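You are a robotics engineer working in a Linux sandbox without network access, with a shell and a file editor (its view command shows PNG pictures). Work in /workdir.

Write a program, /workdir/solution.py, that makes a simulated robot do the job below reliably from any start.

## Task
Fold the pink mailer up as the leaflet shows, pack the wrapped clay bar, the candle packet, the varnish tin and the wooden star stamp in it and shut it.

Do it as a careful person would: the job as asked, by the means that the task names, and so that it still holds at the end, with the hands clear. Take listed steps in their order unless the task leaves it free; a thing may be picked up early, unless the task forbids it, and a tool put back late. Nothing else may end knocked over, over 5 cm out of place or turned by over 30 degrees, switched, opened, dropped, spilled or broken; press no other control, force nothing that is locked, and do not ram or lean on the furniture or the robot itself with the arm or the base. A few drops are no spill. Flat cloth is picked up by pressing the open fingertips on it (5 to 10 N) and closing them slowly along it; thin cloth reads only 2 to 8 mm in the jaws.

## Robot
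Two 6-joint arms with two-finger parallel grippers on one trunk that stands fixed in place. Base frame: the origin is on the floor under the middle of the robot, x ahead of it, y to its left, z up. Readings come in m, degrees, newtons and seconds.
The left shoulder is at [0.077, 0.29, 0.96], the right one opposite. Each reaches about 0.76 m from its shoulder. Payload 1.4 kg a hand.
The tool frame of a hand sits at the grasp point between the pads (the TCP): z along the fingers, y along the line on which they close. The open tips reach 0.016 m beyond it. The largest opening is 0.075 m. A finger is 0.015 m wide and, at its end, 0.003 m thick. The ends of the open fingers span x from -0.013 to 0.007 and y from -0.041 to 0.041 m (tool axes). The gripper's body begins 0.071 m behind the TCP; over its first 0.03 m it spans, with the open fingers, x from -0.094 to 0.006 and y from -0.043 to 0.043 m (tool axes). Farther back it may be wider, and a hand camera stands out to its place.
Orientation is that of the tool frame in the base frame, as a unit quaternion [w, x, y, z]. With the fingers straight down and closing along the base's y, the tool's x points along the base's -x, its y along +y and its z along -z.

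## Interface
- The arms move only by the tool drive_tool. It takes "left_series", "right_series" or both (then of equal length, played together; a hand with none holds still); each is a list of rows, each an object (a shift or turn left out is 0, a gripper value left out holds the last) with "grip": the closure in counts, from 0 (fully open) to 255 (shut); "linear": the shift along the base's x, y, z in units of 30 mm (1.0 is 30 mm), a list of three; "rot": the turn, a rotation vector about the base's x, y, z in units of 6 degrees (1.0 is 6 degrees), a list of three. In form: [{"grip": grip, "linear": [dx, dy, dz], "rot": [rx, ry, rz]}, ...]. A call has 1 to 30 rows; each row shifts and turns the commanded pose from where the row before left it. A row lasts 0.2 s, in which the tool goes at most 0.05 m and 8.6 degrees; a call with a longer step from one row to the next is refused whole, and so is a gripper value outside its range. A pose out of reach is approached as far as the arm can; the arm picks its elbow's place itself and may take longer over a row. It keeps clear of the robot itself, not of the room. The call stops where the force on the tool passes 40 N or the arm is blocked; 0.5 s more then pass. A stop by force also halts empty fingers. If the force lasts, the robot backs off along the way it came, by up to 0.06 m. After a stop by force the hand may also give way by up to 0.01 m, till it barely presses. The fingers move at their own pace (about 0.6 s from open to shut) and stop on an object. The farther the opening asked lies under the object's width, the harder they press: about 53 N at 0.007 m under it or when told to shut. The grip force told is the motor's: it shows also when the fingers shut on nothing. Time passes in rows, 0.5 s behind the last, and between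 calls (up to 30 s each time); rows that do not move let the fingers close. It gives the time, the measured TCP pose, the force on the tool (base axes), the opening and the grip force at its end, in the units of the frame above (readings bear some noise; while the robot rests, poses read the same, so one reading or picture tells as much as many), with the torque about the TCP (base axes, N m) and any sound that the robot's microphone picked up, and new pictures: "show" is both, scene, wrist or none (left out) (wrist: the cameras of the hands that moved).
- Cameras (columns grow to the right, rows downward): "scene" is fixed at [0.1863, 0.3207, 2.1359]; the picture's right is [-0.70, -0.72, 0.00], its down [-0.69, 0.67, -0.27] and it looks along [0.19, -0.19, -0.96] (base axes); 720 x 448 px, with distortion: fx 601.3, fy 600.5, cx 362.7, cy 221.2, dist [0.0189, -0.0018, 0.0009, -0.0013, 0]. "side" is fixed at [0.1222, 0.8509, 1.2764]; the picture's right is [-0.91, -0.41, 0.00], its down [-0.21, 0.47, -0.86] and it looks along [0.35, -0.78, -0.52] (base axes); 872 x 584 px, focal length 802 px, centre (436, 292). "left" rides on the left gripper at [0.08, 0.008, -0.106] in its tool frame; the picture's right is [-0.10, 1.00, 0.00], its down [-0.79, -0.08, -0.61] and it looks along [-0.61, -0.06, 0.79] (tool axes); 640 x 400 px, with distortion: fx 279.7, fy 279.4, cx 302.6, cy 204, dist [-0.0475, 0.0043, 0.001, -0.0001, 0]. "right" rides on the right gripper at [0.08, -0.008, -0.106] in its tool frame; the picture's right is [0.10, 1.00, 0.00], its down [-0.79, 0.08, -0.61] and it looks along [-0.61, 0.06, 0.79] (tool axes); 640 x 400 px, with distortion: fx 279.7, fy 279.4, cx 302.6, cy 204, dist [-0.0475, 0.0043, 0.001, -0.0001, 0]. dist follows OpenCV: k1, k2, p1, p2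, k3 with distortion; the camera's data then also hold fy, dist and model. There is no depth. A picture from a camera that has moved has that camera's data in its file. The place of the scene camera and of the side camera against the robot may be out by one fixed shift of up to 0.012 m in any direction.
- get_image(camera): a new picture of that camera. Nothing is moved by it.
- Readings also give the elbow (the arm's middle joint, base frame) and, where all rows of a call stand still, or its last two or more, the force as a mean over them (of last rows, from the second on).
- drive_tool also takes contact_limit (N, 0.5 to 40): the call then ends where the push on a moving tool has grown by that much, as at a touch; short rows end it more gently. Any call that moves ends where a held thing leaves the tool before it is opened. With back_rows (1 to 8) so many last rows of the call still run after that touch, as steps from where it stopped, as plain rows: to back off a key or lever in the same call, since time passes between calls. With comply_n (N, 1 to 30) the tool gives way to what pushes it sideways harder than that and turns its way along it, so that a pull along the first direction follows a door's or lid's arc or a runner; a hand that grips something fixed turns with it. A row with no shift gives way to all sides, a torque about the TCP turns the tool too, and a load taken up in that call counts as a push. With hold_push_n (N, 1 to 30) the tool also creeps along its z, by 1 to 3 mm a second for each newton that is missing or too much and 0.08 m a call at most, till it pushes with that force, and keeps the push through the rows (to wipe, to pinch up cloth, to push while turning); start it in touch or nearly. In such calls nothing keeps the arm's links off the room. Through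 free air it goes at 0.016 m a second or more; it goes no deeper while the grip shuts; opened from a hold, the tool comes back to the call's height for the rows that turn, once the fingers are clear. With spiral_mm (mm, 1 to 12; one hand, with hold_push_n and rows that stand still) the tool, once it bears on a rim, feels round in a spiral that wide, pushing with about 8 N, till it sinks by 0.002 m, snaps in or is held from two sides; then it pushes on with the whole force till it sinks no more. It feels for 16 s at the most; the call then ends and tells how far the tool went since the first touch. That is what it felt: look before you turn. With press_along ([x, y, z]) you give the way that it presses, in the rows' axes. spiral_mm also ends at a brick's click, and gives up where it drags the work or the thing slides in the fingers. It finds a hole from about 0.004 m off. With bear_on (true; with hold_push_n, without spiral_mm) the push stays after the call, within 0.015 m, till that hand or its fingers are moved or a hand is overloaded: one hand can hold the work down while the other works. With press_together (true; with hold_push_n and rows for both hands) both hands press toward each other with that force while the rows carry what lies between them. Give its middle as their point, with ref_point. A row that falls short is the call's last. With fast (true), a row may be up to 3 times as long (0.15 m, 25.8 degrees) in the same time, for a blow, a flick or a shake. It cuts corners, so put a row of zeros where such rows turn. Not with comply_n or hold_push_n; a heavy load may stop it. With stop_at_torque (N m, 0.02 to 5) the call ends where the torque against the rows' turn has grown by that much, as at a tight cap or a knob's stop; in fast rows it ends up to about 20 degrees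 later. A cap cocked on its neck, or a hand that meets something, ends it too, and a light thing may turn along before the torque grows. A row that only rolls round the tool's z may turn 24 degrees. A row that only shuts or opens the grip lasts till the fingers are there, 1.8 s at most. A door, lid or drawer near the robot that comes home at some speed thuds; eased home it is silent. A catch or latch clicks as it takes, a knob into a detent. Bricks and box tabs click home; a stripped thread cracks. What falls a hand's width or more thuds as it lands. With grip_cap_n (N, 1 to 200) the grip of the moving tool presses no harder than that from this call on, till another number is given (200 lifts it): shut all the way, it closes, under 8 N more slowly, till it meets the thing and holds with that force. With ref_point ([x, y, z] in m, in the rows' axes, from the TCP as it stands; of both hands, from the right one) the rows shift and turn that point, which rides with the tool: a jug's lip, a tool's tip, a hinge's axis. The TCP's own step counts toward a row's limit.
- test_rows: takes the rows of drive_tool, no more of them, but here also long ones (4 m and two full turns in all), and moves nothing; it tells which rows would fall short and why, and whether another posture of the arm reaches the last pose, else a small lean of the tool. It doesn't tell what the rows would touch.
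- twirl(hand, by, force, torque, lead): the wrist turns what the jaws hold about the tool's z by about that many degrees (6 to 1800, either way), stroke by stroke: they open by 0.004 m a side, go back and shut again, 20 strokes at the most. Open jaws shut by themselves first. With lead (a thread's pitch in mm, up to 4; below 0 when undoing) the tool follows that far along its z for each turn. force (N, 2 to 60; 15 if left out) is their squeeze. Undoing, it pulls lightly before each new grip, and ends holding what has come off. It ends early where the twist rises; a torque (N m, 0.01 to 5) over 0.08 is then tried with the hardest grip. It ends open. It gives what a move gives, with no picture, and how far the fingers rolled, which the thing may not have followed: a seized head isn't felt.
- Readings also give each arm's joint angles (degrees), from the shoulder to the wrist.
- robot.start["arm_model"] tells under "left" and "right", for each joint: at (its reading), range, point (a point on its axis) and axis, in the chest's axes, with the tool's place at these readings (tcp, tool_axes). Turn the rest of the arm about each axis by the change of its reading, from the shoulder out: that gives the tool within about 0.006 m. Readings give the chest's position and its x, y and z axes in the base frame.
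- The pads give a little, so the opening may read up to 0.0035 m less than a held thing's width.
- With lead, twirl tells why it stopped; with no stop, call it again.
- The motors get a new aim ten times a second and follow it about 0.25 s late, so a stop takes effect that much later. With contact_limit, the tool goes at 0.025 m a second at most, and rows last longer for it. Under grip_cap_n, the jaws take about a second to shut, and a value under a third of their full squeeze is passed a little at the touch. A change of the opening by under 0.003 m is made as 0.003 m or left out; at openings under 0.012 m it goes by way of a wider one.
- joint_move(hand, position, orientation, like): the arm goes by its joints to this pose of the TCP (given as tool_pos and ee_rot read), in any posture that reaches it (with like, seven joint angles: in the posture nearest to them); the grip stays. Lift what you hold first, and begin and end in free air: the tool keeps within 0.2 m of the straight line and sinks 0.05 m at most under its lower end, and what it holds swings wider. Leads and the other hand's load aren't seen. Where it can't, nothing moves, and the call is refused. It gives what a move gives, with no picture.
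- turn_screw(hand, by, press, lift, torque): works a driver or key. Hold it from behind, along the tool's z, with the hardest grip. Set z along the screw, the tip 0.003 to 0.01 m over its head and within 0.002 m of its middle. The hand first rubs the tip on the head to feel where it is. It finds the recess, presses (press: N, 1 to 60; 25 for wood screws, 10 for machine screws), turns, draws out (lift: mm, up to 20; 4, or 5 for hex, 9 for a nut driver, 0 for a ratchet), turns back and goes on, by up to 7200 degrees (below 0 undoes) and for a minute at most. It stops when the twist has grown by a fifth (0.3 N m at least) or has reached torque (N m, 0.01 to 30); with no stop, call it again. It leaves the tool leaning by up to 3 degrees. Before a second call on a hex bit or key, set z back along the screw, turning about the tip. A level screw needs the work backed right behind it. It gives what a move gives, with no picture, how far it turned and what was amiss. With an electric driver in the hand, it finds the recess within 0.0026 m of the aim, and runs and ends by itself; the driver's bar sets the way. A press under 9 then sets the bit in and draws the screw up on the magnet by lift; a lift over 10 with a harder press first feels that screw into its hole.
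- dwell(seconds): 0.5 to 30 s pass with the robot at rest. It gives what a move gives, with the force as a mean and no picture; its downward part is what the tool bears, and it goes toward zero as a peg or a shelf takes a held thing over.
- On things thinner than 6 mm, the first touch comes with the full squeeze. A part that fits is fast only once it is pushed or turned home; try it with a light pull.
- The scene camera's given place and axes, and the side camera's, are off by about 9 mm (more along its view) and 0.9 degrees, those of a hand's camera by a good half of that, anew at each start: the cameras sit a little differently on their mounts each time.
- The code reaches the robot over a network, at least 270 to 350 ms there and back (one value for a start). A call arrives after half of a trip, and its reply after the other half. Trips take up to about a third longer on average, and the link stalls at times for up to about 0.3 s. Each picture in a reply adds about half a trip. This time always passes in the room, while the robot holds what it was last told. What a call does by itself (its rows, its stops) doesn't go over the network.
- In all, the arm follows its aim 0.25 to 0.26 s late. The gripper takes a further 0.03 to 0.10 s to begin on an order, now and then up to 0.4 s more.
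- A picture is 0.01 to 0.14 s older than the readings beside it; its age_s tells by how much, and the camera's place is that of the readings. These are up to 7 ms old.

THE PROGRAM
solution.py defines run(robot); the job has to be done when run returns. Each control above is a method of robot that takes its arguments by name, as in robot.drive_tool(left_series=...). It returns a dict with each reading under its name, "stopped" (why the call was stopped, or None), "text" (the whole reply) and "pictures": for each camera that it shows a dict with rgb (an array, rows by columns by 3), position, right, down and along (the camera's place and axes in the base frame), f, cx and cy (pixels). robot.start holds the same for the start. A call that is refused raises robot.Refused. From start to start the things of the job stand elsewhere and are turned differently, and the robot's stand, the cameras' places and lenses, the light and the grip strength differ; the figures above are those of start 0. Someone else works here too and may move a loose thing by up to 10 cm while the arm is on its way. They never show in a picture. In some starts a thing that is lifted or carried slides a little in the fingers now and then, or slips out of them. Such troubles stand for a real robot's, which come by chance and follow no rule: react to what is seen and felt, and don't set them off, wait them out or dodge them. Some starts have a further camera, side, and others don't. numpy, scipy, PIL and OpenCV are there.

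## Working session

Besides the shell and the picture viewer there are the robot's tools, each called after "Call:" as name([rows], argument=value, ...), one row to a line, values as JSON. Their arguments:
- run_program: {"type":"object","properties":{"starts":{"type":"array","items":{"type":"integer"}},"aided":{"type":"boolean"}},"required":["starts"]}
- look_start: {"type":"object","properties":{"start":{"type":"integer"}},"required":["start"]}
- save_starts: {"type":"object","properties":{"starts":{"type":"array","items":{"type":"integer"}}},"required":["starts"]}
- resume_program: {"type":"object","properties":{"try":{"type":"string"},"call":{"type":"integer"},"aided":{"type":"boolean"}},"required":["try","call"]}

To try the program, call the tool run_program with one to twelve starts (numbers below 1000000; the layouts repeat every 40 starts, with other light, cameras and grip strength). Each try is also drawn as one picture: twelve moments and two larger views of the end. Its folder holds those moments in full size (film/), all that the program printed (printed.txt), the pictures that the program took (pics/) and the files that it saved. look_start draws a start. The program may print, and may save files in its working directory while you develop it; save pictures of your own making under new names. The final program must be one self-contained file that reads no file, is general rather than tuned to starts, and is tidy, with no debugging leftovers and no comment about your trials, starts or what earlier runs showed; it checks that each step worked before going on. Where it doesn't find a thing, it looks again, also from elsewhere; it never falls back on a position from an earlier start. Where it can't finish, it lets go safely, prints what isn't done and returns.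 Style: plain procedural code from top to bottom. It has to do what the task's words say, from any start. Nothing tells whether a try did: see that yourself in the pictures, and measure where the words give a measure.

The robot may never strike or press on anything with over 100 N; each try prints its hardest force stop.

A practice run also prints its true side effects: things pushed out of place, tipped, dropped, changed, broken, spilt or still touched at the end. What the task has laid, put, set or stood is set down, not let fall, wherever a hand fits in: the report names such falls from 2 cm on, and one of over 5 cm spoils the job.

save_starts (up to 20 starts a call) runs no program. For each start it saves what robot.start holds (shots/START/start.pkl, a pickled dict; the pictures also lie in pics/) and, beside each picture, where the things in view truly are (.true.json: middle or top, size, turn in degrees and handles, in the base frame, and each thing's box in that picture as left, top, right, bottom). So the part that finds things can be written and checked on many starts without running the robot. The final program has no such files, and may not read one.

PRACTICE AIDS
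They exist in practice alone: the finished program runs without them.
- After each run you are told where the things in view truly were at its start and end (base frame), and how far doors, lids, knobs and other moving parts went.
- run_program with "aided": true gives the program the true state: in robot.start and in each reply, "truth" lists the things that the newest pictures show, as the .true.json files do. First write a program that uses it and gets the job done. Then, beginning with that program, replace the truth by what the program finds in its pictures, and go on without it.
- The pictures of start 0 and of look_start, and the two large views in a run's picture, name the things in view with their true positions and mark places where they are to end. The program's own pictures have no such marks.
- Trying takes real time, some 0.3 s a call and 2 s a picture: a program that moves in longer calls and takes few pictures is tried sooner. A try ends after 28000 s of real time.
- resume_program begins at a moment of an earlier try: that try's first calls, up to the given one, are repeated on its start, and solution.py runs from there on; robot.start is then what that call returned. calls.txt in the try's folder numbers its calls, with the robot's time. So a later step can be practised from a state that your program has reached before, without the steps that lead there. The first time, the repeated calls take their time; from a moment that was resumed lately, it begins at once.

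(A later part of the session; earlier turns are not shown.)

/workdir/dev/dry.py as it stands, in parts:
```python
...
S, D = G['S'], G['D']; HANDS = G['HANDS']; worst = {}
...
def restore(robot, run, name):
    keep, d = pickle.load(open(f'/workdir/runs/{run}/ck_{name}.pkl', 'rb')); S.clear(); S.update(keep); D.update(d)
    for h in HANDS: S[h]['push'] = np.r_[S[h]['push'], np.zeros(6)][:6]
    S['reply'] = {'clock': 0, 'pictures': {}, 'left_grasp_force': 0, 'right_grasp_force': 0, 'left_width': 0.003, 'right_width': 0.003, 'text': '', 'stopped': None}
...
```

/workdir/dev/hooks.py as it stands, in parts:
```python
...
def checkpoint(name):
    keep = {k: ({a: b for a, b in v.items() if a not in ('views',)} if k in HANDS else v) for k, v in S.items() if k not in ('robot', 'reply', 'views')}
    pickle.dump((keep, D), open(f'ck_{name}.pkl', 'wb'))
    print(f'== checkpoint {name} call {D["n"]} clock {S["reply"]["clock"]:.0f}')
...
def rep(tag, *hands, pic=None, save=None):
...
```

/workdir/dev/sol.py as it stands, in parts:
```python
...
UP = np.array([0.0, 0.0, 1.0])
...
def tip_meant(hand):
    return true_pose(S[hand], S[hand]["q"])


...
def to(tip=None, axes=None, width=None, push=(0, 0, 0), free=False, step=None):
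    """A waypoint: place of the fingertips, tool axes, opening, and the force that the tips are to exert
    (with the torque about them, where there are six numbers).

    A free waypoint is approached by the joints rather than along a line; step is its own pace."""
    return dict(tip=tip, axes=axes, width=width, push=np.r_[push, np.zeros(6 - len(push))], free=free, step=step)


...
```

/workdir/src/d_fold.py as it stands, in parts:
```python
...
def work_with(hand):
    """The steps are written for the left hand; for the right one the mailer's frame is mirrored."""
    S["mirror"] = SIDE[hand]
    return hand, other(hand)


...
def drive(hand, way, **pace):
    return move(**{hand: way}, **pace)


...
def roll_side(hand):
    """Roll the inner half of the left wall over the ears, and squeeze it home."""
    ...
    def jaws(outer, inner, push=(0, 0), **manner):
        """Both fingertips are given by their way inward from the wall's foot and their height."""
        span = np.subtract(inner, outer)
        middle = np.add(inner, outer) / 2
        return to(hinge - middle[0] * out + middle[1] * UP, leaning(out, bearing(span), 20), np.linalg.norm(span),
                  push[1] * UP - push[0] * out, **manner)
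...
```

```bash
cd /workdir; cat src/a_core.py
```

```text
"""Fold the pink mailer, pack the four things in it and shut it.

Lengths are in millimetres and angles in degrees throughout. The mailer's own frame has its
origin on the table under the middle of its floor, x to its right wall and y to its lid.
"""
import re

import cv2
import numpy as np

HANDS = ("left", "right")
TABLE = 740.0
CARD = 3.0
UP = np.array([0.0, 0.0, 1.0])
S = {}


class GiveUp(Exception):
    """The job cannot go on; the text says what is not done."""


# ---------------------------------------------------------------- rotations

def turn(vector):
    return cv2.Rodrigues(np.radians(np.asarray(vector, float)))[0]


def turn_of(matrix):
    return np.degrees(cv2.Rodrigues(np.ascontiguousarray(matrix))[0].ravel())


def about_z(angle):
    return turn([0, 0, angle])


def wrap(angle):
    return (angle + 180) % 360 - 180


def unit(v):
    return np.asarray(v, float) / np.linalg.norm(v)


def square_up(matrix):
    u, _, v = np.linalg.svd(matrix)
    return u @ v


def from_quaternion(q):
    sine = np.linalg.norm(q[1:])
    return turn(np.array(q[1:]) / max(sine, 1e-9) * 2 * np.degrees(np.arctan2(sine, q[0])))


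def to_quaternion(matrix):
    v = np.radians(turn_of(matrix))
    angle = max(np.linalg.norm(v), 1e-9)
    return [float(np.cos(angle / 2))] + [float(x) for x in v / angle * np.sin(angle / 2)]


def attitude(heading, pitch=0.0, roll=0.0):
    """Fingers down, heels to the heading; pitch swings the tips there, roll swings them to its left."""
    return about_z(heading) @ turn([roll, 0, 0]) @ turn([0, -pitch, 0]) @ np.diag([-1.0, 1.0, -1.0])


# ---------------------------------------------------------------- the arms

JOINTS = [0, 1, 3, 4, 5, 6]
STIFFNESS = np.array([80.0, 80.0, 80.0, 10.0, 10.0, 10.0])       # N m per radian
DEAD_BAND = np.array([0.25, 1.3, 0.9, 0.9, 0.75, 0.55])          # lag that friction causes
SAG = np.array([0.0, 0.07, 0.1, 0.6, 0.6, 0.0])                  # degrees per N m of weight
LINK_MASS = np.array([1.47, 0.98, 0.47, 0.4, 0.6])
TIP = np.array([0.0, 0.0, 16.0])
OPEN = 75.0
# Calibration: joint offsets, turn and shift of the base, turn and shift of the hand's camera.
CAL_SPREAD = np.array([1.2, 1.2, 0.8, 2.8, 1.2, 4.0, 0.5, 0.8, 1.0, 7, 5, 2, 0.35, 0.35, 0.35, 5, 5, 5])


def read_joints(hand):
    """The joint angles, refined with the finer reading of the tool's pose."""
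    reply = S["reply"]
    place = np.array(reply[hand + "_tool_pos"]) * 1000
    q = np.array(reply[hand + "_joint angles"])[JOINTS]
    finer = solve(S[hand], place, from_quaternion(reply[hand + "_ee_rot"]), q)[0]
    return q + np.clip(finer - q, -0.05, 0.05)


def set_up_arms(robot):
    S.clear()
    S.update(robot=robot, reply=robot.start)
    chest = np.array(robot.start["chest position"]) * 1000
    for hand in HANDS:
        model = robot.start["arm_model"][hand]
        axis = np.array(model["axis"])[JOINTS]
        S[hand] = arm = dict(
            at=np.array(model["at"])[JOINTS], limits=np.array(model["range"])[JOINTS],
            point=np.array(model["point"])[JOINTS] * 1000 + chest,
            axis=axis / np.linalg.norm(axis, axis=1)[:, None],
            tcp=np.array(model["tcp"]) * 1000 + chest, axes=square_up(np.array(model["tool_axes"]).T),
            cal=np.zeros(18), dead=DEAD_BAND.copy(), bias=np.zeros(6), drag=np.zeros(6),
            push=np.zeros(6), width=OPEN, lags=[])
        arm["q"] = read_joints(hand)
        arm["sent"] = chain(arm, arm["q"])[:2]
        lens = robot.start["pictures"][hand]
        place, axes = arm["sent"]
        arm["mount"] = (axes.T @ (np.array(lens["position"]) * 1000 - place),
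                        axes.T @ square_up(np.c_[lens["right"], lens["down"], lens["along"]]))


def chain(arm, q):
    """Place and axes of the TCP by the arm's model, and a point on each joint with its axis."""
    axes, shift = np.eye(3), np.zeros(3)
    points, lines = np.empty((6, 3)), np.empty((6, 3))
    for i in range(6):
        points[i], lines[i] = axes @ arm["point"][i] + shift, axes @ arm["axis"][i]
        axes = axes @ turn(arm["axis"][i] * (q[i] - arm["at"][i]))
        shift = points[i] - axes @ arm["point"][i]
    return axes @ arm["tcp"] + shift, axes @ arm["axes"], points, lines


def solve(arm, place, axes, q):
    """Joint angles near q that put the model's TCP there, and by how much they miss."""
    q = np.array(q, float)
    for _ in range(40):
        p, a, points, lines = chain(arm, q)
        miss = np.r_[place - p, np.radians(turn_of(axes @ a.T)) * 200]
        if np.linalg.norm(miss) < 0.01:
            break
        jacobian = np.vstack([np.cross(lines, p - points).T, lines.T * 200])
        step = jacobian.T @ np.linalg.solve(jacobian @ jacobian.T + 4 * np.eye(6), miss)
        q += np.degrees(step * min(1, 0.3 / np.abs(step).max()))
    return q, np.linalg.norm(miss)


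def sag(arm, q):
    _, axes, p, lines = chain(arm, q)
    centres = np.array([(p[1] + p[2]) / 2, (p[2] + p[3]) / 2, (p[3] + p[4]) / 2, p[4], p[5] + 20 * axes[:, 2]])
    torque = np.zeros(6)
    for j in range(1, 5):
        lever = LINK_MASS[j - 1:] @ (centres[j - 1:] - p[j]) / 1000
        torque[j] = 9.81 * (lever[0] * lines[j, 1] - lever[1] * lines[j, 0])
    return SAG * torque


BASE_PIVOT = np.array([430.0, 0.0, TABLE])


def true_pose(arm, q, cal=None):
    """Where the fingertips truly are at these readings, and the tool's axes."""
    cal = arm["cal"] if cal is None else cal
    place, axes = chain(arm, q + cal[:6] + sag(arm, q))[:2]
    base = turn(cal[6:9])
    return base @ (place + axes @ TIP - BASE_PIVOT) + BASE_PIVOT + cal[9:12], base @ axes


def camera_pose(arm, q, cal=None):
    cal = arm["cal"] if cal is None else cal
    tip, axes = true_pose(arm, q, cal)
    return tip + axes @ (arm["mount"][0] + cal[15:18] - TIP), axes @ turn(cal[12:15]) @ arm["mount"][1]


def joints_for(arm, tip, axes, near=None):
    """The readings at which the fingertips are truly there, and the room left to the joints' ends."""
    cal = arm["cal"]
    base = turn(cal[6:9])
    axes = base.T @ axes
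    place = base.T @ (tip - BASE_PIVOT - cal[9:12]) + BASE_PIVOT - axes @ TIP
    if near is None:
        wrist = place - axes @ [44.0, 0.0, 166.0] - arm["point"][0]
        bearing = np.degrees(np.arctan2(wrist[1], wrist[0]))
        heel = np.degrees(np.arctan2(-axes[1, 0], -axes[0, 0]))
        near = np.array([bearing * arm["axis"][0, 2], 45.0, 95.0, 30.0, 90.0, 0.0])
        near[5] = -wrap(heel - bearing) * arm["axis"][0, 2]
    q, miss = solve(arm, place, axes, near)
    q = q - cal[:6] - sag(arm, q - cal[:6])
    room = np.minimum(q - arm["limits"][:, 0], arm["limits"][:, 1] - q)
    room[2] -= 12
    return q, room.min() if miss < 0.1 else -90.0


def tip_now(hand):
    return true_pose(S[hand], read_joints(hand))


def tip_meant(hand):
    return true_pose(S[hand], S[hand]["q"])


# ---------------------------------------------------------------- moving

def to(tip=None, axes=None, width=None, push=(0, 0, 0), free=False, step=None):
    """A waypoint: place of the fingertips, tool axes, opening, and the force that the tips are to exert
    (with the torque about them, where there are six numbers).

    A free waypoint is approached by the joints rather than along a line; step is its own pace."""
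    return dict(tip=tip, axes=axes, width=width, push=np.r_[push, np.zeros(6 - len(push))], free=free, step=step)


def yield_of(arm, q, push):
    """How far the joints give under a force at the fingertips."""
    place, axes, points, lines = chain(arm, q)
    return np.degrees((np.cross(lines, place + axes @ TIP - points) @ push[:3] + lines @ push[3:]) / 1000 / STIFFNESS)


def plan_leg(arm, start, goal, count):
    """The rows of one leg: joint angles, force and opening for each."""
    q, push, width = start
    tip, axes = true_pose(arm, q)
    end_tip = tip if goal["tip"] is None else np.asarray(goal["tip"], float)
    end_axes = axes if goal["axes"] is None else goal["axes"]
    width = width if goal["width"] is None else goal["width"]
    swing = turn_of(end_axes @ axes.T)
    end_q, room = joints_for(arm, end_tip, end_axes, None if goal["free"] else q)
    rows = []
    for k in np.arange(1, count + 1) / count:
        if goal["free"]:
            now = q + (end_q - q) * k
        else:
            now, left = joints_for(arm, tip + (end_tip - tip) * k, turn(swing * k) @ axes, rows[-1][0] if rows else q)
            room = min(room, left)
        rows.append((now, push + (goal["push"] - push) * k, width))
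    if room < 0:
        raise GiveUp("a pose that the job needs is out of reach")
    return rows


def leg_length(arm, start, goal, step, swing):
    poses = [true_pose(arm, start[0])] + [true_pose(arm, row[0]) for row in plan_leg(arm, start, goal, 3)]
    far = max(np.linalg.norm(b[0] - a[0]) for a, b in zip(poses, poses[1:])) * 3
    wide = max(np.linalg.norm(turn_of(b[1] @ a[1].T)) for a, b in zip(poses, poses[1:])) * 3
    firm = np.linalg.norm((goal["push"] - start[1])[:3]) / 4
    return int(np.ceil(max(far / (goal["step"] or step), wide / swing, firm, 1) - 1e-6))


def move(left=None, right=None, step=30.0, swing=7.0, rest=0, show=None, **options):
    """Take one or both hands through their waypoints together; step and swing are the pace of a row."""
    ways = {hand: way if isinstance(way, list) else [way]
            for hand, way in zip(HANDS, (left, right)) if way is not None}
    plans = {hand: [(S[hand]["q"], S[hand]["push"], S[hand]["width"])] for hand in ways}
    for leg in range(max(map(len, ways.values()))):
        goals = {hand: way[leg] if leg < len(way) else to(push=way[-1]["push"]) for hand, way in ways.items()}
        count = max(leg_length(S[hand], plans[hand][-1], goals[hand], step, swing) for hand in ways)
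        for hand in ways:
            plans[hand] += plan_leg(S[hand], plans[hand][-1], goals[hand], count)
    aims = {hand: [aim_for(S[hand], *row) for row in plan[1:] + plan[-1:] * rest] for hand, plan in plans.items()}
    return send(aims, show, **options)


def aim_for(arm, q, push, width):
    """The pose to command so that the soft joints come to q against friction and the force."""
    arm["drag"] = np.clip(arm["drag"] + (q - arm["q"]) / 0.15, -1, 1)
    arm.update(q=q, push=push, width=width)
    aim = q + arm["drag"] * arm["dead"] + arm["bias"] + yield_of(arm, q, push)
    arm["aim"] = np.clip(aim, arm["limits"][:, 0] + 0.5, arm["limits"][:, 1] - 0.5)
    return chain(arm, arm["aim"])[:2] + (width,)


def send(aims, show=None, **options):
    """Command the poses in turn; False where the move was cut short."""
    series, leads_to = {hand: [] for hand in aims}, []
    for k, poses in enumerate(zip(*aims.values())):
        steps = [(place - S[hand]["sent"][0], turn_of(axes @ S[hand]["sent"][1].T))
                 for hand, (place, axes, _) in zip(aims, poses)]
        parts = int(max(max(np.linalg.norm(d) / 49.5, np.linalg.norm(r) / 8.5) for d, r in steps)) + 1
        leads_to += [k] * parts
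        for hand, (place, axes, width), (d, r) in zip(aims, poses, steps):
            series[hand] += [dict(linear=(d / parts / 30).tolist(), rot=(r / parts / 6).tolist(),
                                  grip=int(round(255 * (1 - width / OPEN))))] * parts
            S[hand]["sent"] = (place, axes)
    for first in range(0, len(leads_to), 30):
        extra = dict(show=show) if show and first + 30 >= len(leads_to) else {}
        reply = call("drive_tool", **{hand + "_series": rows[first:first + 30] for hand, rows in series.items()}, **extra, **options)
        lost = re.search(r"row (\d+).*left the tool", reply["text"])
        if lost:
            last = {hand: S[hand]["sent"] + (S[hand]["width"],) for hand in HANDS}
            for hand in HANDS:
                S[hand]["sent"] = chain(S[hand], read_joints(hand))[:2]
            reached = leads_to[min(first + int(lost[1]), len(leads_to) - 1)]
            return (all(send({hand: [last[hand]] * 2}) for hand in HANDS if hand not in aims)
                    and send({hand: poses[reached:] for hand, poses in aims.items()}, show, **options))
        if reply["stopped"] or "out of reach" in reply["text"]:
            for hand in HANDS:
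                take_stock(hand)
            return False
    return True


def call(name, **arguments):
    reply = getattr(S["robot"], name)(**arguments)
    if "clock" in reply:
        S["reply"] = reply
    return reply


def take_stock(hand):
    """After a move that was cut short, go on from where the arm is."""
    arm = S[hand]
    arm.update(q=read_joints(hand), push=np.zeros(6), drag=np.zeros(6))
    arm["sent"] = chain(arm, arm["q"])[:2]


def anchor(hand):
    """Set the commanded pose outright, in free air, so that the rows count from a known place."""
    arm = S[hand]
    place, axes = chain(arm, arm["q"])[:2]
    like = np.insert(arm["q"], 2, 0.0).tolist()
    call("joint_move", hand=hand, position=(place / 1000).tolist(), orientation=to_quaternion(axes), like=like)
    arm.update(sent=(place, axes), aim=arm["q"].copy(), drag=np.zeros(6))


def learn_friction(hand):
    """Refit each joint's lag from the moves that ended in free air."""
    arm = S[hand]
    arm["lags"].append((arm["drag"].copy(), arm["aim"] - read_joints(hand)))
    drag, lag = (np.array(x) for x in zip(*arm["lags"][-24:]))
    for j in range(6):
        sure = np.abs(drag[:, j]) > 0.99
        rows = np.vstack([np.c_[drag[sure, j], np.ones(sure.sum())], np.eye(2)])
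        arm["dead"][j], arm["bias"][j] = np.linalg.lstsq(rows, np.r_[lag[sure, j], DEAD_BAND[j], 0], rcond=None)[0]


def give_of(arm, q):
    """How far the fingertips give way for each newton, as a matrix."""
    place, axes, points, lines = chain(arm, q)
    levers = np.cross(lines, place + axes @ TIP - points)
    return levers.T @ (levers / STIFFNESS[:, None]) / 1000


def force_short(hand):
    """The further force that would bring the fingertips to where they are meant to be."""
    arm = S[hand]
    return np.linalg.solve(give_of(arm, arm["q"]) + 1.5 * np.eye(3), tip_meant(hand)[0] - tip_now(hand)[0])
```

```bash
cd /workdir; cat src/d_fold.py
```

```text
# ---------------------------------------------------------------- handling the card

CORNER = np.array([6.0, 0.0, 0.0])      # the corner of the shut fingertips that leads when they are pitched


def other(hand):
    return HANDS[1 - HANDS.index(hand)]


def work_with(hand):
    """The steps are written for the left hand; for the right one the mailer's frame is mirrored."""
    S["mirror"] = SIDE[hand]
    return hand, other(hand)


def at(x, y, z):
    return placed(S["box"], [S["mirror"] * x, y, z])


def along(x, y, z):
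    return about_z(S["box"][2]) @ np.array([S["mirror"] * x, y, z], float)


def facing(heading, pitch=0.0, roll=0.0):
    return attitude(S["box"][2] + 90 + S["mirror"] * (heading - 90), pitch, S["mirror"] * roll)


def leaning(outward, lean, pitch, away=(1, 0, 0)):
    """Jaws across a crease, the heels pointing away along it, the hand leaning outward from it."""
    lengthwise = np.cross(outward, UP)
    return turn(-lean * lengthwise) @ attitude(bearing(np.sign(lengthwise @ away) * lengthwise), pitch)


def touch(point, axes, push=(0, 0, 0), part=CORNER, width=0.0, **manner):
    """A waypoint that brings a given part of the fingertips to a point."""
    return to(np.asarray(point, float) - axes @ part, axes, width, push, **manner)


def distance(hand, point):
    return np.linalg.norm((point - S[hand]["point"][0])[:2])


def at_ease(hand, point):
    """The most upright attitude in which the arm reaches a point near the table with room to spare."""
    return attitude(bearing(point - S[hand]["point"][0]), max(8.0, (distance(hand, point) - 410) / 4.5))


def drive(hand, way, **pace):
    return move(**{hand: way}, **pace)


PRESS_SPOTS = np.array([(side * x, y, CARD) for side in (1, -1) for x, y in (
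    (195, 30), (195, -30), (170, 0), (125, 35), (125, -35), (118, 85), (118, -85), (110, 180), (60, 200), (50, 250),
    (0, 250), (60, 140), (60, -90), (30, -90), (70, 0))])


def slide_blank(goal):
    """Press on the blank with both hands and carry it toward a pose, by one stroke."""
    box = S["box"]
    change = np.r_[goal[:2] - box[:2], wrap(goal[2] - box[2])]
    change /= np.ceil(max(abs(change[2]) / 65, 0.01))
    paths = np.array([placed(box + change * k, PRESS_SPOTS) for k in np.linspace(0, 1, 7)]).swapaxes(0, 1)
    usable = {hand: [path for path in paths if path[:, 0].min() > max(S["edge"] + 25, 290)
                     and max(distance(hand, p) for p in path) < 600] for hand in HANDS}
    pair = max(((a, b) for a in usable["left"] for b in usable["right"]), key=lambda ab: (ab[0] - ab[1])[:, 1].min())
    ways, lifts = {}, {}
    for hand, path in zip(HANDS, pair):
        axes = at_ease(hand, max(path, key=lambda p: distance(hand, p)))
        drag = [2.6 * unit(b - a + 1e-6) - 7 * UP for a, b in zip(path, path[1:])]
        lifts[hand] = touch(path[0] + 60 * UP, axes, free=True)
        ways[hand] = ([touch(path[0] + 8 * UP, axes), touch(path[0], axes, -UP, step=2.5), touch(path[0], axes, -7 * UP), touch(path[0], axes, drag[0])]
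                      + [touch(p, axes, f) for p, f in zip(path[1:], drag)]
                      + [touch(path[-1], axes, -4 * UP), touch(path[-1] + 6 * UP, axes), touch(path[-1] + 70 * UP, axes)])
    move(**lifts, step=45, swing=8)
    move(**ways, step=14, rest=2)
    S["box"] = box + change


def crease_torque(angle, length):
    """N mm that it takes to bend a fresh crease of this length so far."""
    return length / 186 * min(8 * angle, 70 + 2.2 * angle)


def ray(outward, angle):
    """The direction of a flap that has been raised by an angle, and the way that its end then moves."""
    c, s = np.cos(np.radians(angle)), np.sin(np.radians(angle))
    return c * outward + s * UP, c * UP - s * outward


def hold_down(hand, spot, axes, force=18.0):
    drive(hand, touch(spot + 80 * UP, axes, free=True), step=45, swing=8)
    drive(hand, [touch(spot + 8 * UP, axes), touch(spot, axes, -UP, step=2.5), touch(spot, axes, -force * UP)], step=20)


def let_go(hand):
    tip = tip_meant(hand)[0]
    drive(hand, [to(tip, push=-3 * UP), to(tip + 8 * UP), to(tip + 80 * UP)], step=20)


def astray(hand):
    return tip_now(hand)[0] - tip_meant(hand)[0]


def scoop(hand, edge, outward, width=50.0):
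    """Get a finger under the cut edge of a long flat flap; gives the means to place that finger, or None.

    One corner of the pad lifts the edge by friction. The finger then rocks about that corner till its
    other corner hangs below the card, leans back and slips in."""
    lengthwise = np.cross(outward, UP)
    side = np.sign(lengthwise[0])

    def finger(point, pitch, lean, push=(0, 0, 0), skew=0.0, **manner):
        axes = turn(-lean * lengthwise) @ attitude(bearing(side * lengthwise) - side * skew, pitch)
        return touch(point, axes, push, np.array([-7.0, side * width / 2, 0.0]), width, **manner)
    start, press = edge + 8 * outward, -4 * outward
    drive(hand, finger(start + 40 * UP, -2, 10, skew=16, free=True), step=45, swing=8)
    drive(hand, [finger(start + 8 * UP, -2, 10, skew=16), finger(start, -2, 10, -UP, 16, step=2),
                 finger(edge - outward, -2, 10, press - UP, 16, step=1.5), finger(edge - outward, -2, 10, press - 7 * UP, 16)])
    edge = edge + (np.clip(astray(hand) @ outward, -5, 5) - 1) * outward
    rep('seat', hand)
    top = edge + 24 * UP - 1.5 * outward
    drive(hand, [finger(edge + UP, -2, 10, press, 16, step=0.7), finger(top, -2, 7, press, 16, step=5),
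                 finger(top, 32, 7, press, 16), finger(top + UP, 32, 22, press)], swing=4)
    rep('top', hand)
    if astray(hand) @ outward < -10:
        drive(hand, finger(top + 25 * outward + 20 * UP, 32, 22))
        return None
    drive(hand, [finger(top + 2 * UP, 32, 45, press / 2), finger(top - 12 * outward + 12 * UP, 32, 50, press / 4, step=5)], swing=5)
    return finger


def astride(hinge, outward, angle, reach, pitch, width, push=(0, 0, 0), **manner):
    """A waypoint for the jaws on either side of a flap that stands at an angle."""
    return to(hinge + reach * ray(outward, angle)[0], leaning(outward, 90 - angle, pitch), width, push, **manner)


def by_lid(wall, lid, torque=0.0, press=0.0, width=0.0, depth=66.0, **manner):
    """A waypoint for the jaws on tuck and lid, which then bend the back wall like a rod.

    wall and lid are their angles to the table, torque is what the wall's crease takes."""
    out = along(0, 1, 0)
    (radial, onward), rod = ray(out, wall), (162 - depth) * ray(out, lid)[0]
    own = np.sign(lid - wall) * crease_torque(abs(lid - wall), 164)
    force = (torque - own) / 59 * onward - press * radial
    return to(at(0, 56.5, 1.5) + 59 * radial + rod, leaning(out, 90 - lid, 28), width,
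              np.r_[force, np.cross(force, rod) + own * np.cross(out, UP)], **manner)


def by_front(hand, angle, torque=0.0, press=0.0, width=0.0, lift=0.0, x=0.0, **manner):
    """A waypoint for the jaws on the front wall."""
    out, hinge = along(0, -1, 0), at(x, -56.5, 1.5 + lift)
    return to(hinge + 14 * ray(out, angle)[0], leaning(out, 90 - angle, 36, hinge - S[hand]["point"][0]), width,
              np.r_[-press * UP, torque * np.cross(out, UP)], **manner)


def raise_long_walls(hand, helper):
    back, out = at(0, 56.5, 1.5), along(0, 1, 0)
    finger = scoop(hand, at(-30, 277.4, -0.5), out)
    drive(hand, [finger(at(-30, 56.5, 1.5) + 200 * ray(out, a)[0], 32, 52, 0.7 * ray(out, a)[1]) for a in (15, 25)]
          + [by_lid(28, 42, 60, width=50, depth=30), by_lid(28, 42, 60, width=50)], step=15)
    rep('deep', hand, pic='side', save='a0')
    drive(hand, by_lid(30, 42, 120), rest=3)
    rep('pinch', hand, pic='side')
    for a in (50, 75, 100):
        drive(hand, by_lid(a, a - 5, crease_torque(a, 186), 3), swing=5, rest=1)
        rep(f'{a}', hand, helper, pic='side', save=f'a{a}')
    drive(hand, [by_lid(75, 75, 150, 3), by_lid(55, 55, 0, 1)], swing=5)
    let_go(helper)
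    checkpoint('lid')
    front_wall(hand, helper)


def front_wall(hand, helper):
    back, out = at(0, 56.5, 1.5), along(0, 1, 0)
    drive(helper, astride(back, -out, 24, 215, 36, 60, free=True), step=45)
    drive(hand, by_lid(22, 22, -30, 1), swing=5, rest=1)
    rep('tilt', hand, pic='side', save='b0')
    drive(helper, astride(back, -out, 24, 127, 36, 60), step=20)
    drive(helper, to(width=0), rest=3)
    rep('pinch2', helper, pic='side', save='b1')
    move(**{hand: [by_lid(30, 25), by_lid(38, 28, 0, 1), by_lid(40, 28, 0, 1)],
            helper: [by_front(helper, 45, 120, lift=28), by_front(helper, 60, 190, lift=5), by_front(helper, 70, 220, 4, step=3)]}, step=15)
    for a in (110, 135, 143):
        drive(helper, by_front(helper, a, crease_torque(a, 186) + 35 * max(0, a - 132), np.interp(a, [110, 143], [7, 11])), swing=5, rest=1)
        rep(f'{a}', hand, helper, pic='side', save=f'b{a}')
    drive(helper, [by_front(helper, 110, 150, 7), by_front(helper, 80, 0, 8)], swing=5)
    for b, lid, torque, press in ((65, 55, 120, 3), (90, 68, 240, 6), (112, 76, 300, 8), (130, 80, 330, 9), (146, 82, 720, 10)):
        drive(hand, by_lid(b, lid, torque, press), step=10, swing=5, rest=1)
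        rep(f'{b}', hand, helper, pic='side', save=f'c{b}')
    drive(hand, [by_lid(138, 84, 330, 5), by_lid(125, 84, 200, 4), by_lid(105, 86, 100, 3), by_lid(88, 88, 0, 1)], step=10, swing=5)
    rep('up', hand, helper, pic='side')
    move(**{hand: to(width=40), helper: to(width=40)}, rest=2)
    move(**{hand: by_lid(86, 76, width=40, depth=-25), helper: by_front(helper, 80, width=40, lift=80)})


def turn_box(hand, goal):
    """Take the box by its front wall and slide it to a pose."""
    start = S["box"]
    drive(hand, [by_front(hand, 82, width=50, lift=110, free=True), by_front(hand, 82, width=50, lift=8)])
    drive(hand, to(width=0), rest=3)
    way = []
    for k in np.linspace(0, 1, 7)[1:]:
        S["box"] = start + k * np.r_[goal[:2] - start[:2], wrap(goal[2] - start[2])]
        way.append(by_front(hand, 84, lift=9))
    drive(hand, way, step=15, swing=5, rest=2)
    rep('turned', hand, pic='side')
    drive(hand, to(width=40), rest=2)
    drive(hand, by_front(hand, 84, width=40, lift=90))


def take_hold(hand):
    """Note how the box lies in a hand that has gripped it."""
    tip, axes = tip_now(hand)
    S["hold"] = (hand, axes.T @ (placed(S["box"], [0, 0, 0]) - tip), axes.T @ about_z(S["box"][2])[:, 0])


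def follow_hold():
    hand, middle, right = S["hold"]
    tip, axes = tip_now(hand)
    S["box"] = np.r_[(tip + axes @ middle)[:2], bearing(axes @ right)]


def hold_by_front(hand):
    drive(hand, by_front(hand, 76, width=56, lift=110, x=35, free=True), step=45)
    drive(hand, by_front(hand, 76, width=56, lift=10, x=35))
    drive(hand, to(width=0), rest=3)
    drive(hand, by_front(hand, 80, 0, 12, lift=10, x=35), rest=1)
    take_hold(hand)


def release_front(hand):
    tip, axes = tip_meant(hand)
    drive(hand, to(tip), rest=1)
    drive(hand, to(width=40), rest=2)
    drive(hand, to(tip + 90 * UP))


def fold_ear(hand, end):
    """Push the left ear of the front (-1) or back (1) wall round, till it springs back to square."""
    out = along(-1, 0, 0)
    upward, inward = ray(along(0, end, 0), 80)
    hinge = at(-90, 56.5 * end, 1.5) + 25 * upward

    def tip(angle, force=0.0, off=6.0, reach=38.0):
        c, s = np.cos(np.radians(angle)), np.sin(np.radians(angle))
        radial, onward = c * out + s * inward, c * inward - s * out
        axes = leaning(out, np.interp(angle, [0, 150], [38, 28]), np.interp(angle, [0, 150], [20, 18 + 18 * end]))
        return to(hinge + reach * radial - off * onward, axes, 0, force * onward)
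    start = tip(0, off=36, reach=42)
    drive(hand, to(start["tip"] + 50 * out + 90 * UP, start["axes"], 0, free=True), step=45)
    drive(hand, [to(start["tip"] + 30 * out + 15 * UP), start])
    for angles in ((0, 20, 40, 60, 80, 100, 120, 135, 148, 158),):
        drive(hand, [tip(a, crease_torque(a, 55) / 38) for a in angles], step=8, rest=1)
        rep(f'ear {angles[-1]}', hand, pic='side scene', save=f'e{end}_{angles[-1]}')
    drive(hand, [tip(130, 1.3), tip(112, 0.7), tip(90), tip(80, off=18)], step=12)
    drive(hand, to(tip_meant(hand)[0] + 90 * UP + 30 * out))
    rep('ear', pic='scene')


def nudge_wall(hand, end):
    """Push the front (-1) or back (1) wall upright again, near its left corner."""
    out = along(-1, 0, 0)
    axes, inward = leaning(out, 66, 22), along(0, -end, 0)
    drive(hand, to(at(-190, 96 * end, 100), axes, 0, free=True), step=45)
    drive(hand, [to(at(-130, 96 * end, 45)), to(at(-76, 96 * end, 28)), to(at(-76, 65 * end, 30), push=4 * inward, step=6)], rest=1)
    rep('nudge', hand, pic='side scene', save=f'n{end}')
    drive(hand, [to(at(-76, 90 * end, 30), step=5), to(at(-130, 96 * end, 45)), to(at(-190, 96 * end, 100))])


def clamp_ears(hand):
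    """Take both ears of a side in one light pinch and ease it down, which draws the back wall upright."""
    axes = leaning(along(-1, 0, 0), 0, 46)
    drive(hand, [to(at(-90, 15, 155), axes, 36, free=True), to(at(-90, 15, 26), step=20)], rest=1)
    drive(hand, to(width=0), rest=12, grip_cap_n=6)
    rep(f'light {S["reply"][hand + "_grasp_force"]}', hand, pic='scene')
    start, goal, push = tip_now(hand)[0], tip_meant(hand)[0] + along(0, -5, -10), 3.0
    for _ in range(8):
        drive(hand, to(goal, push=-push * UP, step=3), rest=1)
        short = 8 + 0.42 * push - (start - tip_now(hand)[0])[2]
        rep(f'down {short:.1f} {push:.1f}', hand, pic='scene')
        if short < 1:
            break
        push += min(0.4 * short, 2)
    drive(hand, to(push=-push * UP), rest=3, grip_cap_n=200)
    drive(hand, to(push=-14 * UP), rest=1)
    rep(f'firm {S["reply"][hand + "_grasp_force"]}', hand, pic='scene side', save='clamp')


def beside(way, height, push=(0, 0), **manner):
    """A waypoint for the shut fingers, so far outside the foot of the left wall and so high."""
    out = along(-1, 0, 0)
    return to(at(-93.3 - way, 0, height), leaning(out, 60, 20), 0, push[1] * UP - push[0] * out, **manner)


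def raise_side(hand, holder):
    """The holder tilts the box, so that a finger gets under the left flap and can push it upright."""
    crease, pivot = np.cross(along(-1, 0, 0), UP), at(93.3, 0, 0)
    (grip, level), push, tilt = tip_meant(holder), S[holder]["push"], turn(9 * crease)
    drive(hand, beside(170, 70, free=True), step=45)
    move(**{hand: beside(160, 16), holder: to(pivot + tilt @ (grip - pivot), tilt @ level, push=-2 * UP)}, step=15, swing=3, rest=1)
    rep('tilt', hand, holder, pic='side', save='t0')
    drive(hand, beside(105, 18), step=12)
    move(**{hand: [beside(92, 50), beside(84, 58, (0.5, 1))], holder: [to(grip, level, push=-2 * UP), to(grip, push=push)]}, step=8)
    rep('lift', hand, holder, pic='side', save='t1')
    drive(hand, [beside(62, 76, (1, 1)), beside(35, 88, (1.5, 0.5)), beside(0, 92, (2, 0))], step=12, rest=1)
    rep('raised', hand, holder, pic='side', save='t2')
    drive(hand, [beside(45, 80), beside(90, 55), beside(135, 60), beside(150, 165)], step=20)


def roll_side(hand):
    """Roll the inner half of the left wall over the ears, and squeeze it home."""
    out = along(-1, 0, 0)
    hinge = at(-93.3, 0, 0)

    def jaws(outer, inner, push=(0, 0), **manner):
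        """Both fingertips are given by their way inward from the wall's foot and their height."""
        span = np.subtract(inner, outer)
        middle = np.add(inner, outer) / 2
        return to(hinge - middle[0] * out + middle[1] * UP, leaning(out, bearing(span), 20), np.linalg.norm(span),
                  push[1] * UP - push[0] * out, **manner)
    drive(hand, beside(150, 165, free=True), step=45)
    drive(hand, [beside(150, 25), beside(85, 25)], step=20)
    for way in ([jaws((-90, 22), (-70, 65), (0.5, 1))],
                [jaws((-60, 20), (-32, 80), (1, 0.5)), jaws((-28, 28), (4, 94), (1.5, 0))],
                [jaws((-12, 30), (26, 94), (2, -1)), jaws((-2, 32), (42, 87), (2, -2))],
                [jaws((-2, 40), (47, 76), (1.5, -3)), jaws((-2, 44), (47, 63), (1, -3))],
                [jaws((-2, 44), (47, 52), (0, -3)), jaws((-2, 38), (45, 38), (0, -3))],
                [jaws((-2, 32), (40, 32), (0, -2)), jaws((-2, 32), (24, 32), (0, -1)), jaws((-2, 32), (14, 32), (0, -1))]):
        drive(hand, way, step=5, swing=4, rest=2)
        rep('roll', hand, pic='side', save=f'r{D["n"]}')
    drive(hand, jaws((3, 32), (3.01, 32)), rest=8, grip_cap_n=6)
    rep(f'shut {S["reply"][hand + "_grasp_force"]}', hand, pic='side scene', save=f'r{D["n"]}')
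    for z, f in ((26, 10), (20, 15)):
        drive(hand, jaws((3, z), (3.01, z), (0, -f)), step=3, rest=2)
        rep(f'slide {S["reply"][hand + "_grasp_force"]}', hand, pic='scene')
    drive(hand, jaws((3, 18), (3.01, 18)))
    drive(hand, jaws((-10, 18), (17, 18)), rest=2, grip_cap_n=200)
    drive(hand, jaws((-10, 120), (17, 120)))
```

```bash
cd /workdir; cat dev/hooks.py; cat dev/e3.py; cat dev/build.py; cat dev/dry.py; cat runs/059*/out.txt | sed -E 's/ R\[[^]]*\]//g; s/ +/ /g' | tail -30
```

```text
# ======================= DEV
import sys, os, pickle, time
np.set_printoptions(precision=1, suppress=True, linewidth=220)
SHORT={'left wall top':'LT','left inner wall':'LI','left outer wall':'LO','left front ear':'LFE','left back ear':'LBE','front wall':'F','back wall':'B','left lid wing':'LW','right front ear':'RFE','lid':'LID','tuck flap':'TK','right lid wing':'RW','right back ear':'RBE','right outer wall':'RO','right wall top':'RT','right inner wall':'RI'}
D = dict(n=0, T={}, seen=[], quiet=True)
_call = call
def call(name, **arguments):
    reply = _call(name, **arguments)
    D['n'] += 1
    if reply.get('pictures') and reply.get('truth'):
        D['seen'] = [t['name'] for t in reply['truth']]
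        for t in reply['truth']: D['T'][t['name']] = t
    ex = [l for l in reply['text'].split('\n') if l and not l.startswith(('left_','right_','clock','chest','left joints','right joints'))]
    ex = [l for l in ex if not l.startswith('stops so far')]
    if name != 'get_image' and ex: print('   !', D['n'], name, ' '.join(ex)[:260])
    return reply
def dev_start(robot):
    sys.stdout = open('out.txt', 'w', buffering=1)
    for t in robot.start.get('truth') or []: D['T'][t['name']] = t
def checkpoint(name):
    keep = {k: ({a: b for a, b in v.items() if a not in ('views',)} if k in HANDS else v) for k, v in S.items() if k not in ('robot', 'reply', 'views')}
    pickle.dump((keep, D), open(f'ck_{name}.pkl', 'wb'))
    print(f'== checkpoint {name} call {D["n"]} clock {S["reply"]["clock"]:.0f}')
def restore(robot, run, name):
    sys.stdout = open('out.txt', 'w', buffering=1)
    keep, d = pickle.load(open(f'/workdir/runs/{run}/ck_{name}.pkl', 'rb'))
    S.clear(); S.update(keep); D.update(d); S.update(robot=robot, reply=robot.start)
    for h in HANDS: S[h]['push'] = np.r_[S[h]['push'], np.zeros(6)][:6]
    if 'clock' not in robot.start: call('dwell', seconds=0.5)
def tbox():
    m = D['T']['pink mailer']; return np.array([m['centre'][0]*1000, m['centre'][1]*1000, m['yaw']])
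def angles():
    if 'pink mailer' not in D['T']: return ''
    m = D['T']['pink mailer']
    return f"M{tbox()} z{m['centre'][2]*1000-740:.0f} t{m['tilt']} " + ' '.join(f"{SHORT[n[12:]]}={D['T'][n]['now']:.0f}" for n in D['seen'] if n[12:] in SHORT and abs(D['T'][n]['now']) > 0.5)
def local(p, box=None):
    box = S['box'] if box is None else box
    return (np.asarray(p) - [box[0], box[1], TABLE]) @ about_z(box[2])
def felt(h):
    arm = S[h]; q = read_joints(h); place, axes, points, lines = chain(arm, q)
    J = np.cross(lines, place + axes @ TIP - points) / 1000
    tau = np.radians(arm['aim'] - q - arm['bias']) * STIFFNESS
    w = 1 / (np.radians(arm['dead']) * STIFFNESS)
    return np.linalg.lstsq(J * w[:, None], tau * w, rcond=None)[0]
def rep(tag, *hands, pic=None, save=None):
    if pic:
        for c in pic.split():
            p = call('get_image', camera=c)['pictures'][c]
            if save: cv2.imwrite(f'{save}_{c}.png', p['rgb'][:, :, ::-1])
    o = f"[{D['n']}] {tag}"
    for h in hands:
        t, a = tip_now(h); m, b = tip_meant(h); Q = about_z(S['box'][2])
        o += f" |{h[0]} {local(t)} e{(t-m)@Q} F{(felt(h)@Q).round().astype(int)} R{(np.array(S['reply'][h+'_ft_force'])@Q).round().astype(int)} w{S['reply'][h+'_width']*1000:.0f}"
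    print(o, '|', angles() if pic else '')
def B(x, y, z): return placed(S['box'], [x, y, z])
def V(x, y, z): return about_z(S['box'][2]) @ np.array([x, y, z], float)
def A(heading, pitch=0, roll=0): return attitude(S['box'][2] + heading, pitch, roll)
def fin(p, axes, side, width, push=(0,0,0), free=False, x=6.0):
    """waypoint that puts a corner of one finger (side=+-1: tool y) at p (mailer frame)"""
    return to(B(*p) - axes @ [x, side * (width / 2 + 1.5), 0], axes, width, V(*push), free)
def fin_now(h, side, x=6.0):
    t, a = tip_now(h); return local(t + a @ [x, side * (S['reply'][h + '_width'] * 500 + 1.5), 0])
def arc(c, r, a):
    return c + r * np.cos(np.radians(a)), 1.5 + r * np.sin(np.radians(a))
def tsync(cam='scene'):
    """dev only: follow the true mailer pose"""
    if 'gauge' not in D: D['gauge'] = (S['box'].copy(), tbox()); return
    call('get_image', camera=cam)
    b0, t0 = D['gauge']; t = tbox(); da = b0[2] - t0[2]
    S['box'] = np.r_[b0[:2] + about_z(da)[:2, :2] @ (t[:2] - t0[:2]), t[2] + da]
_send = send
def send(aims, show=None, **options):
    ok = _send(aims, show, **options)
    if not ok and not D.get('tolerant'): raise RuntimeError('move fell short')
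    return ok
def snap(cam, name):
    if cam in S['reply']['pictures']: cv2.imwrite(name + '.png', S['reply']['pictures'][cam]['rgb'][:, :, ::-1])
def chk(tag):
    follow_hold(); a=S['box'].copy(); tsync(); print('   box',tag,a,'err',a-S['box'])
def run(robot):
    restore(robot,'054_start13','raised')
    hand, holder = work_with('left')
    drive(hand, beside(150,165))
    drive(holder, by_front(holder, 89, 40, 12, lift=10, x=35), rest=1); chk('front')
    clamp_ears(hand)
    take_hold(hand)
    release_front(holder); chk('clamp')
    checkpoint('clamp')
    hand, holder = work_with('right')
    D['tolerant']=True
    drive(hand, to(tip_meant(hand)[0]+60*UP))
    roll_side(hand)
    rep('',pic='side scene',save='E'); checkpoint('side')
import sys,glob
src=''.join(open(f).read() for f in sorted(glob.glob('/workdir/src/*.py')))
open('/workdir/dev/sol.py','w').write(src)
if len(sys.argv)>1:
    src+=open('/workdir/dev/hooks.py').read()+open(sys.argv[1]).read()
open('/workdir/solution.py','w').write(src)
"""dry run of solution.py (with hooks + experiment): perfect robot, reports joint room and ball gaps"""
import sys, pickle, os, numpy as np, traceback
os.makedirs('/workdir/tmp/dry', exist_ok=True); os.chdir('/workdir/tmp/dry')
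G = {'__name__': 'x'}; exec(compile(open('/workdir/solution.py').read(), 'solution.py', 'exec'), G)
S, D = G['S'], G['D']; HANDS = G['HANDS']; worst = {}
def note(k, v, tag):
    if v < worst.get(k, (1e9,))[0]: worst[k] = (round(float(v), 1), tag)
def restore(robot, run, name):
    keep, d = pickle.load(open(f'/workdir/runs/{run}/ck_{name}.pkl', 'rb')); S.clear(); S.update(keep); D.update(d)
    for h in HANDS: S[h]['push'] = np.r_[S[h]['push'], np.zeros(6)][:6]
    S['reply'] = {'clock': 0, 'pictures': {}, 'left_grasp_force': 0, 'right_grasp_force': 0, 'left_width': 0.003, 'right_width': 0.003, 'text': '', 'stopped': None}
def where():
    return '>'.join(f'{f.name}:{f.lineno}' for f in traceback.extract_stack() if f.filename == 'solution.py' and f.name not in ('move', 'drive', 'send'))[-70:]
def send(aims, show=None, **options):
    tag = where(); qs = {h: S[h].get('dry', S[h]['aim']) for h in HANDS}; ws = {h: S[h]['width'] for h in HANDS}
    for poses in zip(*aims.values()):
        for h, (p, a, w) in zip(aims, poses):
            qs[h] = G['solve'](S[h], p, a, qs[h])[0]; ws[h] = w; S[h]['dry'] = qs[h]; S[h]['sent'] = (p, a)
            room = np.minimum(qs[h] - S[h]['limits'][:, 0], S[h]['limits'][:, 1] - qs[h]); note(f'room {h} J{room.argmin()+1}', room.min(), tag) if room.min() < 8 else 0
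        b = {h: G['balls'](S[h], qs[h], ws[h]) for h in HANDS}
        g = G['gap_between'](*b.values()); i = np.unravel_index(g.argmin(), g.shape)
        if g.min() < 25: note(f'arms {tag[-30:]}', g.min(), str(tuple(map(int, i)))+str([G['local'](b[h][k,:3]).round() for h,k in zip(HANDS,i)]))
        for h in aims:
            low = b[h][6:][b[h][6:, 2] - b[h][6:, 3] < 925]
            if len(low) and (low[:, 0] - low[:, 3]).min() < 185: note(f'body {h}', (low[:, 0] - low[:, 3]).min() - 170, tag)
    D['rows'] = D.get('rows', 0) + len(next(iter(aims.values())))
    for h in aims:
        t = G['balls'](S[h], S[h]['q'], S[h]['width'])[:-22]
        if (t[:, 2] - t[:, 3]).min() < 750: note(f'table {h}', (t[:, 2] - t[:, 3]).min() - 740, tag)
    return True
_plan = G['plan_leg']
def plan_leg(arm, start, goal, count):
    try: return _plan(arm, start, goal, count)
    except G['GiveUp']:
        tip = goal['tip'] if goal['tip'] is not None else G['true_pose'](arm, start[0])[0]
        ax = goal['axes'] if goal['axes'] is not None else G['true_pose'](arm, start[0])[1]
        print('unreachable', G['local'](tip), G['joints_for'](arm, tip, ax), 'from', start[0]); raise
G['plan_leg'] = plan_leg
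nothing = lambda *a, **k: None
G.update(restore=restore, send=send, rep=nothing, tsync=nothing, checkpoint=nothing, learn_friction=nothing, anchor=nothing, angles=lambda: '', call=lambda *a, **k: S['reply'],
         read_joints=lambda h: S[h]['q'].copy(), felt=lambda h: np.zeros(3), DRY=True, print=nothing)
try: G['run'](None)
except Exception as e: print('FAIL', repr(e), [f'{f.name}:{f.lineno}' for f in traceback.extract_tb(e.__traceback__)][1:])
print('rows', D.get('rows'))
for k, v in worst.items(): print(' ', k, v)
 box front [451. 0.5 -88.7] err [ 3.7 -3.3 -3. ]
[207] light 7.9 |l [-91.5 13. 22.6] e[-1.4 -1.9 -3.2] F[ 0 1 -1] w3 | M[447. 15. -84.] z1 t0 LO=34 LFE=90 LBE=90 F=87 RFE=94 LT=1 LI=1 RO=42 RBE=85 B=75
[209] down 2.8 3.0 |l [-92.1 9.1 16.1] e[-1.9 -0.7 0.4] F[ 0 1 -4] w3 | M[447. 15. -84.] z1 t0 LO=34 LFE=90 LBE=90 F=87 RFE=94 LT=1 LI=1 RO=42 RBE=85 B=83
[211] down 2.2 4.1 |l [-92.6 8.4 15.1] e[-2.3 -1.3 -0.7] F[ 0 0 -5] w3 | M[447. 15. -84.] z1 t0 LO=34 LFE=89 LBE=89 F=87 RFE=94 LT=1 LI=1 RO=42 RBE=85 B=84
[213] down 2.1 5.0 |l [-92.6 8.5 14.6] e[-2.3 -1.2 -1.1] F[ 0 0 -6] w3 | M[447. 15. -84.] z1 t0 LO=34 LFE=89 LBE=89 F=87 RFE=94 LT=1 LI=1 RO=42 RBE=85 B=84
[215] down 1.9 5.8 |l [-92.8 8.2 14. ] e[-2.6 -1.5 -1.7] F[ 0 0 -6] w3 | M[447. 15. -84.] z1 t0 LO=34 LFE=89 LBE=89 F=87 RFE=94 LT=1 LI=1 RO=42 RBE=85 B=85
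[217] down 1.5 6.6 |l [-93.3 7.9 13.4] e[-3.1 -1.9 -2.4] F[ 0 -1 -6] w3 | M[447. 15. -84.] z1 t0 LO=34 LFE=89 LBE=89 F=87 RFE=94 LT=1 LI=1 RO=42 RBE=85 B=85
[219] down 1.3 7.2 |l [-93.3 7.8 12.9] e[-3. -2. -2.9] F[ 0 -1 -7] w3 | M[448. 15. -84.] z1 t0 LO=34 LFE=89 LBE=89 F=87 RFE=94 LT=1 LI=1 RO=42 RBE=85 B=86
[221] down 0.1 7.7 |l [-93.4 7. 11.5] e[-3.1 -2.7 -4.3] F[ 0 0 -8] w3 | M[448. 15. -84.] z1 t0 LO=34 LFE=89 LBE=89 F=87 RFE=94 LT=1 LI=1 RO=42 RBE=85 B=87
[225] firm 54.2 |l [-94.8 5.4 9.9] e[-4.4 -4.2 -5.7] F[ 0 0 -14] w2 | M[448. 15. -84.] z1 t0 LO=34 LFE=89 LBE=89 F=87 RFE=94 LT=1 LI=1 RO=42 RBE=85 B=87
 box clamp [447.5 3.5 -85.7] err [-0.8 -0.2 0. ]
== checkpoint clamp call 229 clock 424
[234] roll |r [172.3 -0.5 45.2] e[-1. -0.4 1.8] F[0 0 2] w47 | M[448. 15. -84.] z2 t0 LO=34 LFE=90 RI=1 LBE=90 RT=1 LT=1 RO=45 LI=1 RFE=94 RBE=85 F=87
[236] roll |r [104.8 -0. 60.3] e[-0.5 0.1 -0.7] F[-3 1 -2] w73 | M[448. 15. -84.] z2 t0 LO=34 RT=5 LFE=90 LBE=90 RO=90 RI=4 RFE=94 LT=1 RBE=90 LI=1 F=88
[238] roll |r [72.5 1.6 58.6] e[-0.8 1.7 -0.9] F[-3 1 -4] w70 | M[448. 15. -84.] z1 t0 RT=53 RI=11 LO=34 LFE=90 LBE=90 RO=90 RFE=94 RBE=90 LT=1 LI=1
[240] roll |r [69.4 0.2 49.1] e[-1.4 0.3 -4.4] F[-1 0 -6] w53 | M[448. 16. -84.] z1 t0 RT=87 RI=10 LO=34 LFE=90 LBE=90 RO=90 RFE=94 RBE=90 LT=1 LI=1 F=88
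[242] roll |r [69.7 0.9 35.5] e[-2.2 1.1 -2.5] F[ 0 0 -3] w47 | M[448. 16. -84.] z1 t0 RI=26 RT=99 LO=34 RO=90 LFE=91 LBE=90 RFE=94 RBE=90 LT=1 LI=1 F=88
[244] roll |r [85.6 2.1 33. ] e[-1.7 2.2 1.1] F[0 0 0] w17 | M[448. 16. -84.] z1 t0 RI=83 RT=83 RO=90 LO=34 LFE=91 RFE=92 LBE=91 RBE=90 LT=1 LI=1 F=88
[247] shut 6.2 |r [86.8 2.9 33.2] e[-3.5 3. 1.2] F[0 0 0] w17 | M[448. 16. -84.] z1 t0 RI=84 RT=83 RO=89 LO=34 LFE=91 RFE=91 LBE=91 RBE=89 LT=1 LI=1
[249] slide 6.8 |r [86.8 0.6 27.4] e[-3.6 0.7 1.5] F[ -1 2 -17] w17 | M[448. 16. -84.] z1 t0 RI=84 RO=89 RT=83 LO=34 LFE=91 RFE=90 LBE=91 RBE=89 LT=1 LI=1
[251] slide 9.1 |r [86.2 -1.4 16.7] e[-4.1 -1.3 -3.3] F[ 0 2 -20] w18 | M[448. 16. -84.] z1 t0 RI=86 RO=89 RT=81 RFE=89 LO=34 LFE=91 LBE=91 RBE=89 LT=1 LI=1
[256] | M[448. 16. -84.] z2 t0 LO=34 LFE=92 LBE=91 LT=1 RI=50 LI=1 RT=55 F=88 B=88 RFE=89
== checkpoint side call 256 clock 468
```

```bash
cd /workdir
python3 - <<'E'
import re
s=open('src/d_fold.py').read()
i=s.index("    drive(hand, jaws((3, 32), (3.01, 32)), rest=8, grip_cap_n=6)")
s=s[:i]+'''    drive(hand, jaws((3, 24), (3.01, 24), (0, -2)), rest=5)
    rep(f'shut {S["reply"][hand + "_grasp_force"]}', hand, pic='side scene', save=f'r{D["n"]}')
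    drive(hand, jaws((3, 22), (3.01, 22), (0, -15)), step=3, rest=2)
    rep(f'slide {S["reply"][hand + "_grasp_force"]}', hand, pic='scene')
    drive(hand, jaws((3, 22), (3.01, 22)))
    drive(hand, jaws((-10, 22), (17, 22)), rest=2)
    rep('open', hand, pic='scene')
    drive(hand, jaws((-10, 120), (17, 120)))
'''
open('src/d_fold.py','w').write(s)
E
cat > dev/e3.py <<'E'
def run(robot):
    restore(robot,'059_start13','clamp')
    hand, holder = work_with('right')
    D['tolerant']=True
    drive(hand, to(tip_meant(hand)[0]+60*UP))
    roll_side(hand)
    rep('',pic='side scene',save='E'); checkpoint('side')
E
export OMP_NUM_THREADS=1 OPENBLAS_NUM_THREADS=1; python3 dev/build.py dev/e3.py; python3 dev/dry.py
```

```text
rows 110
```

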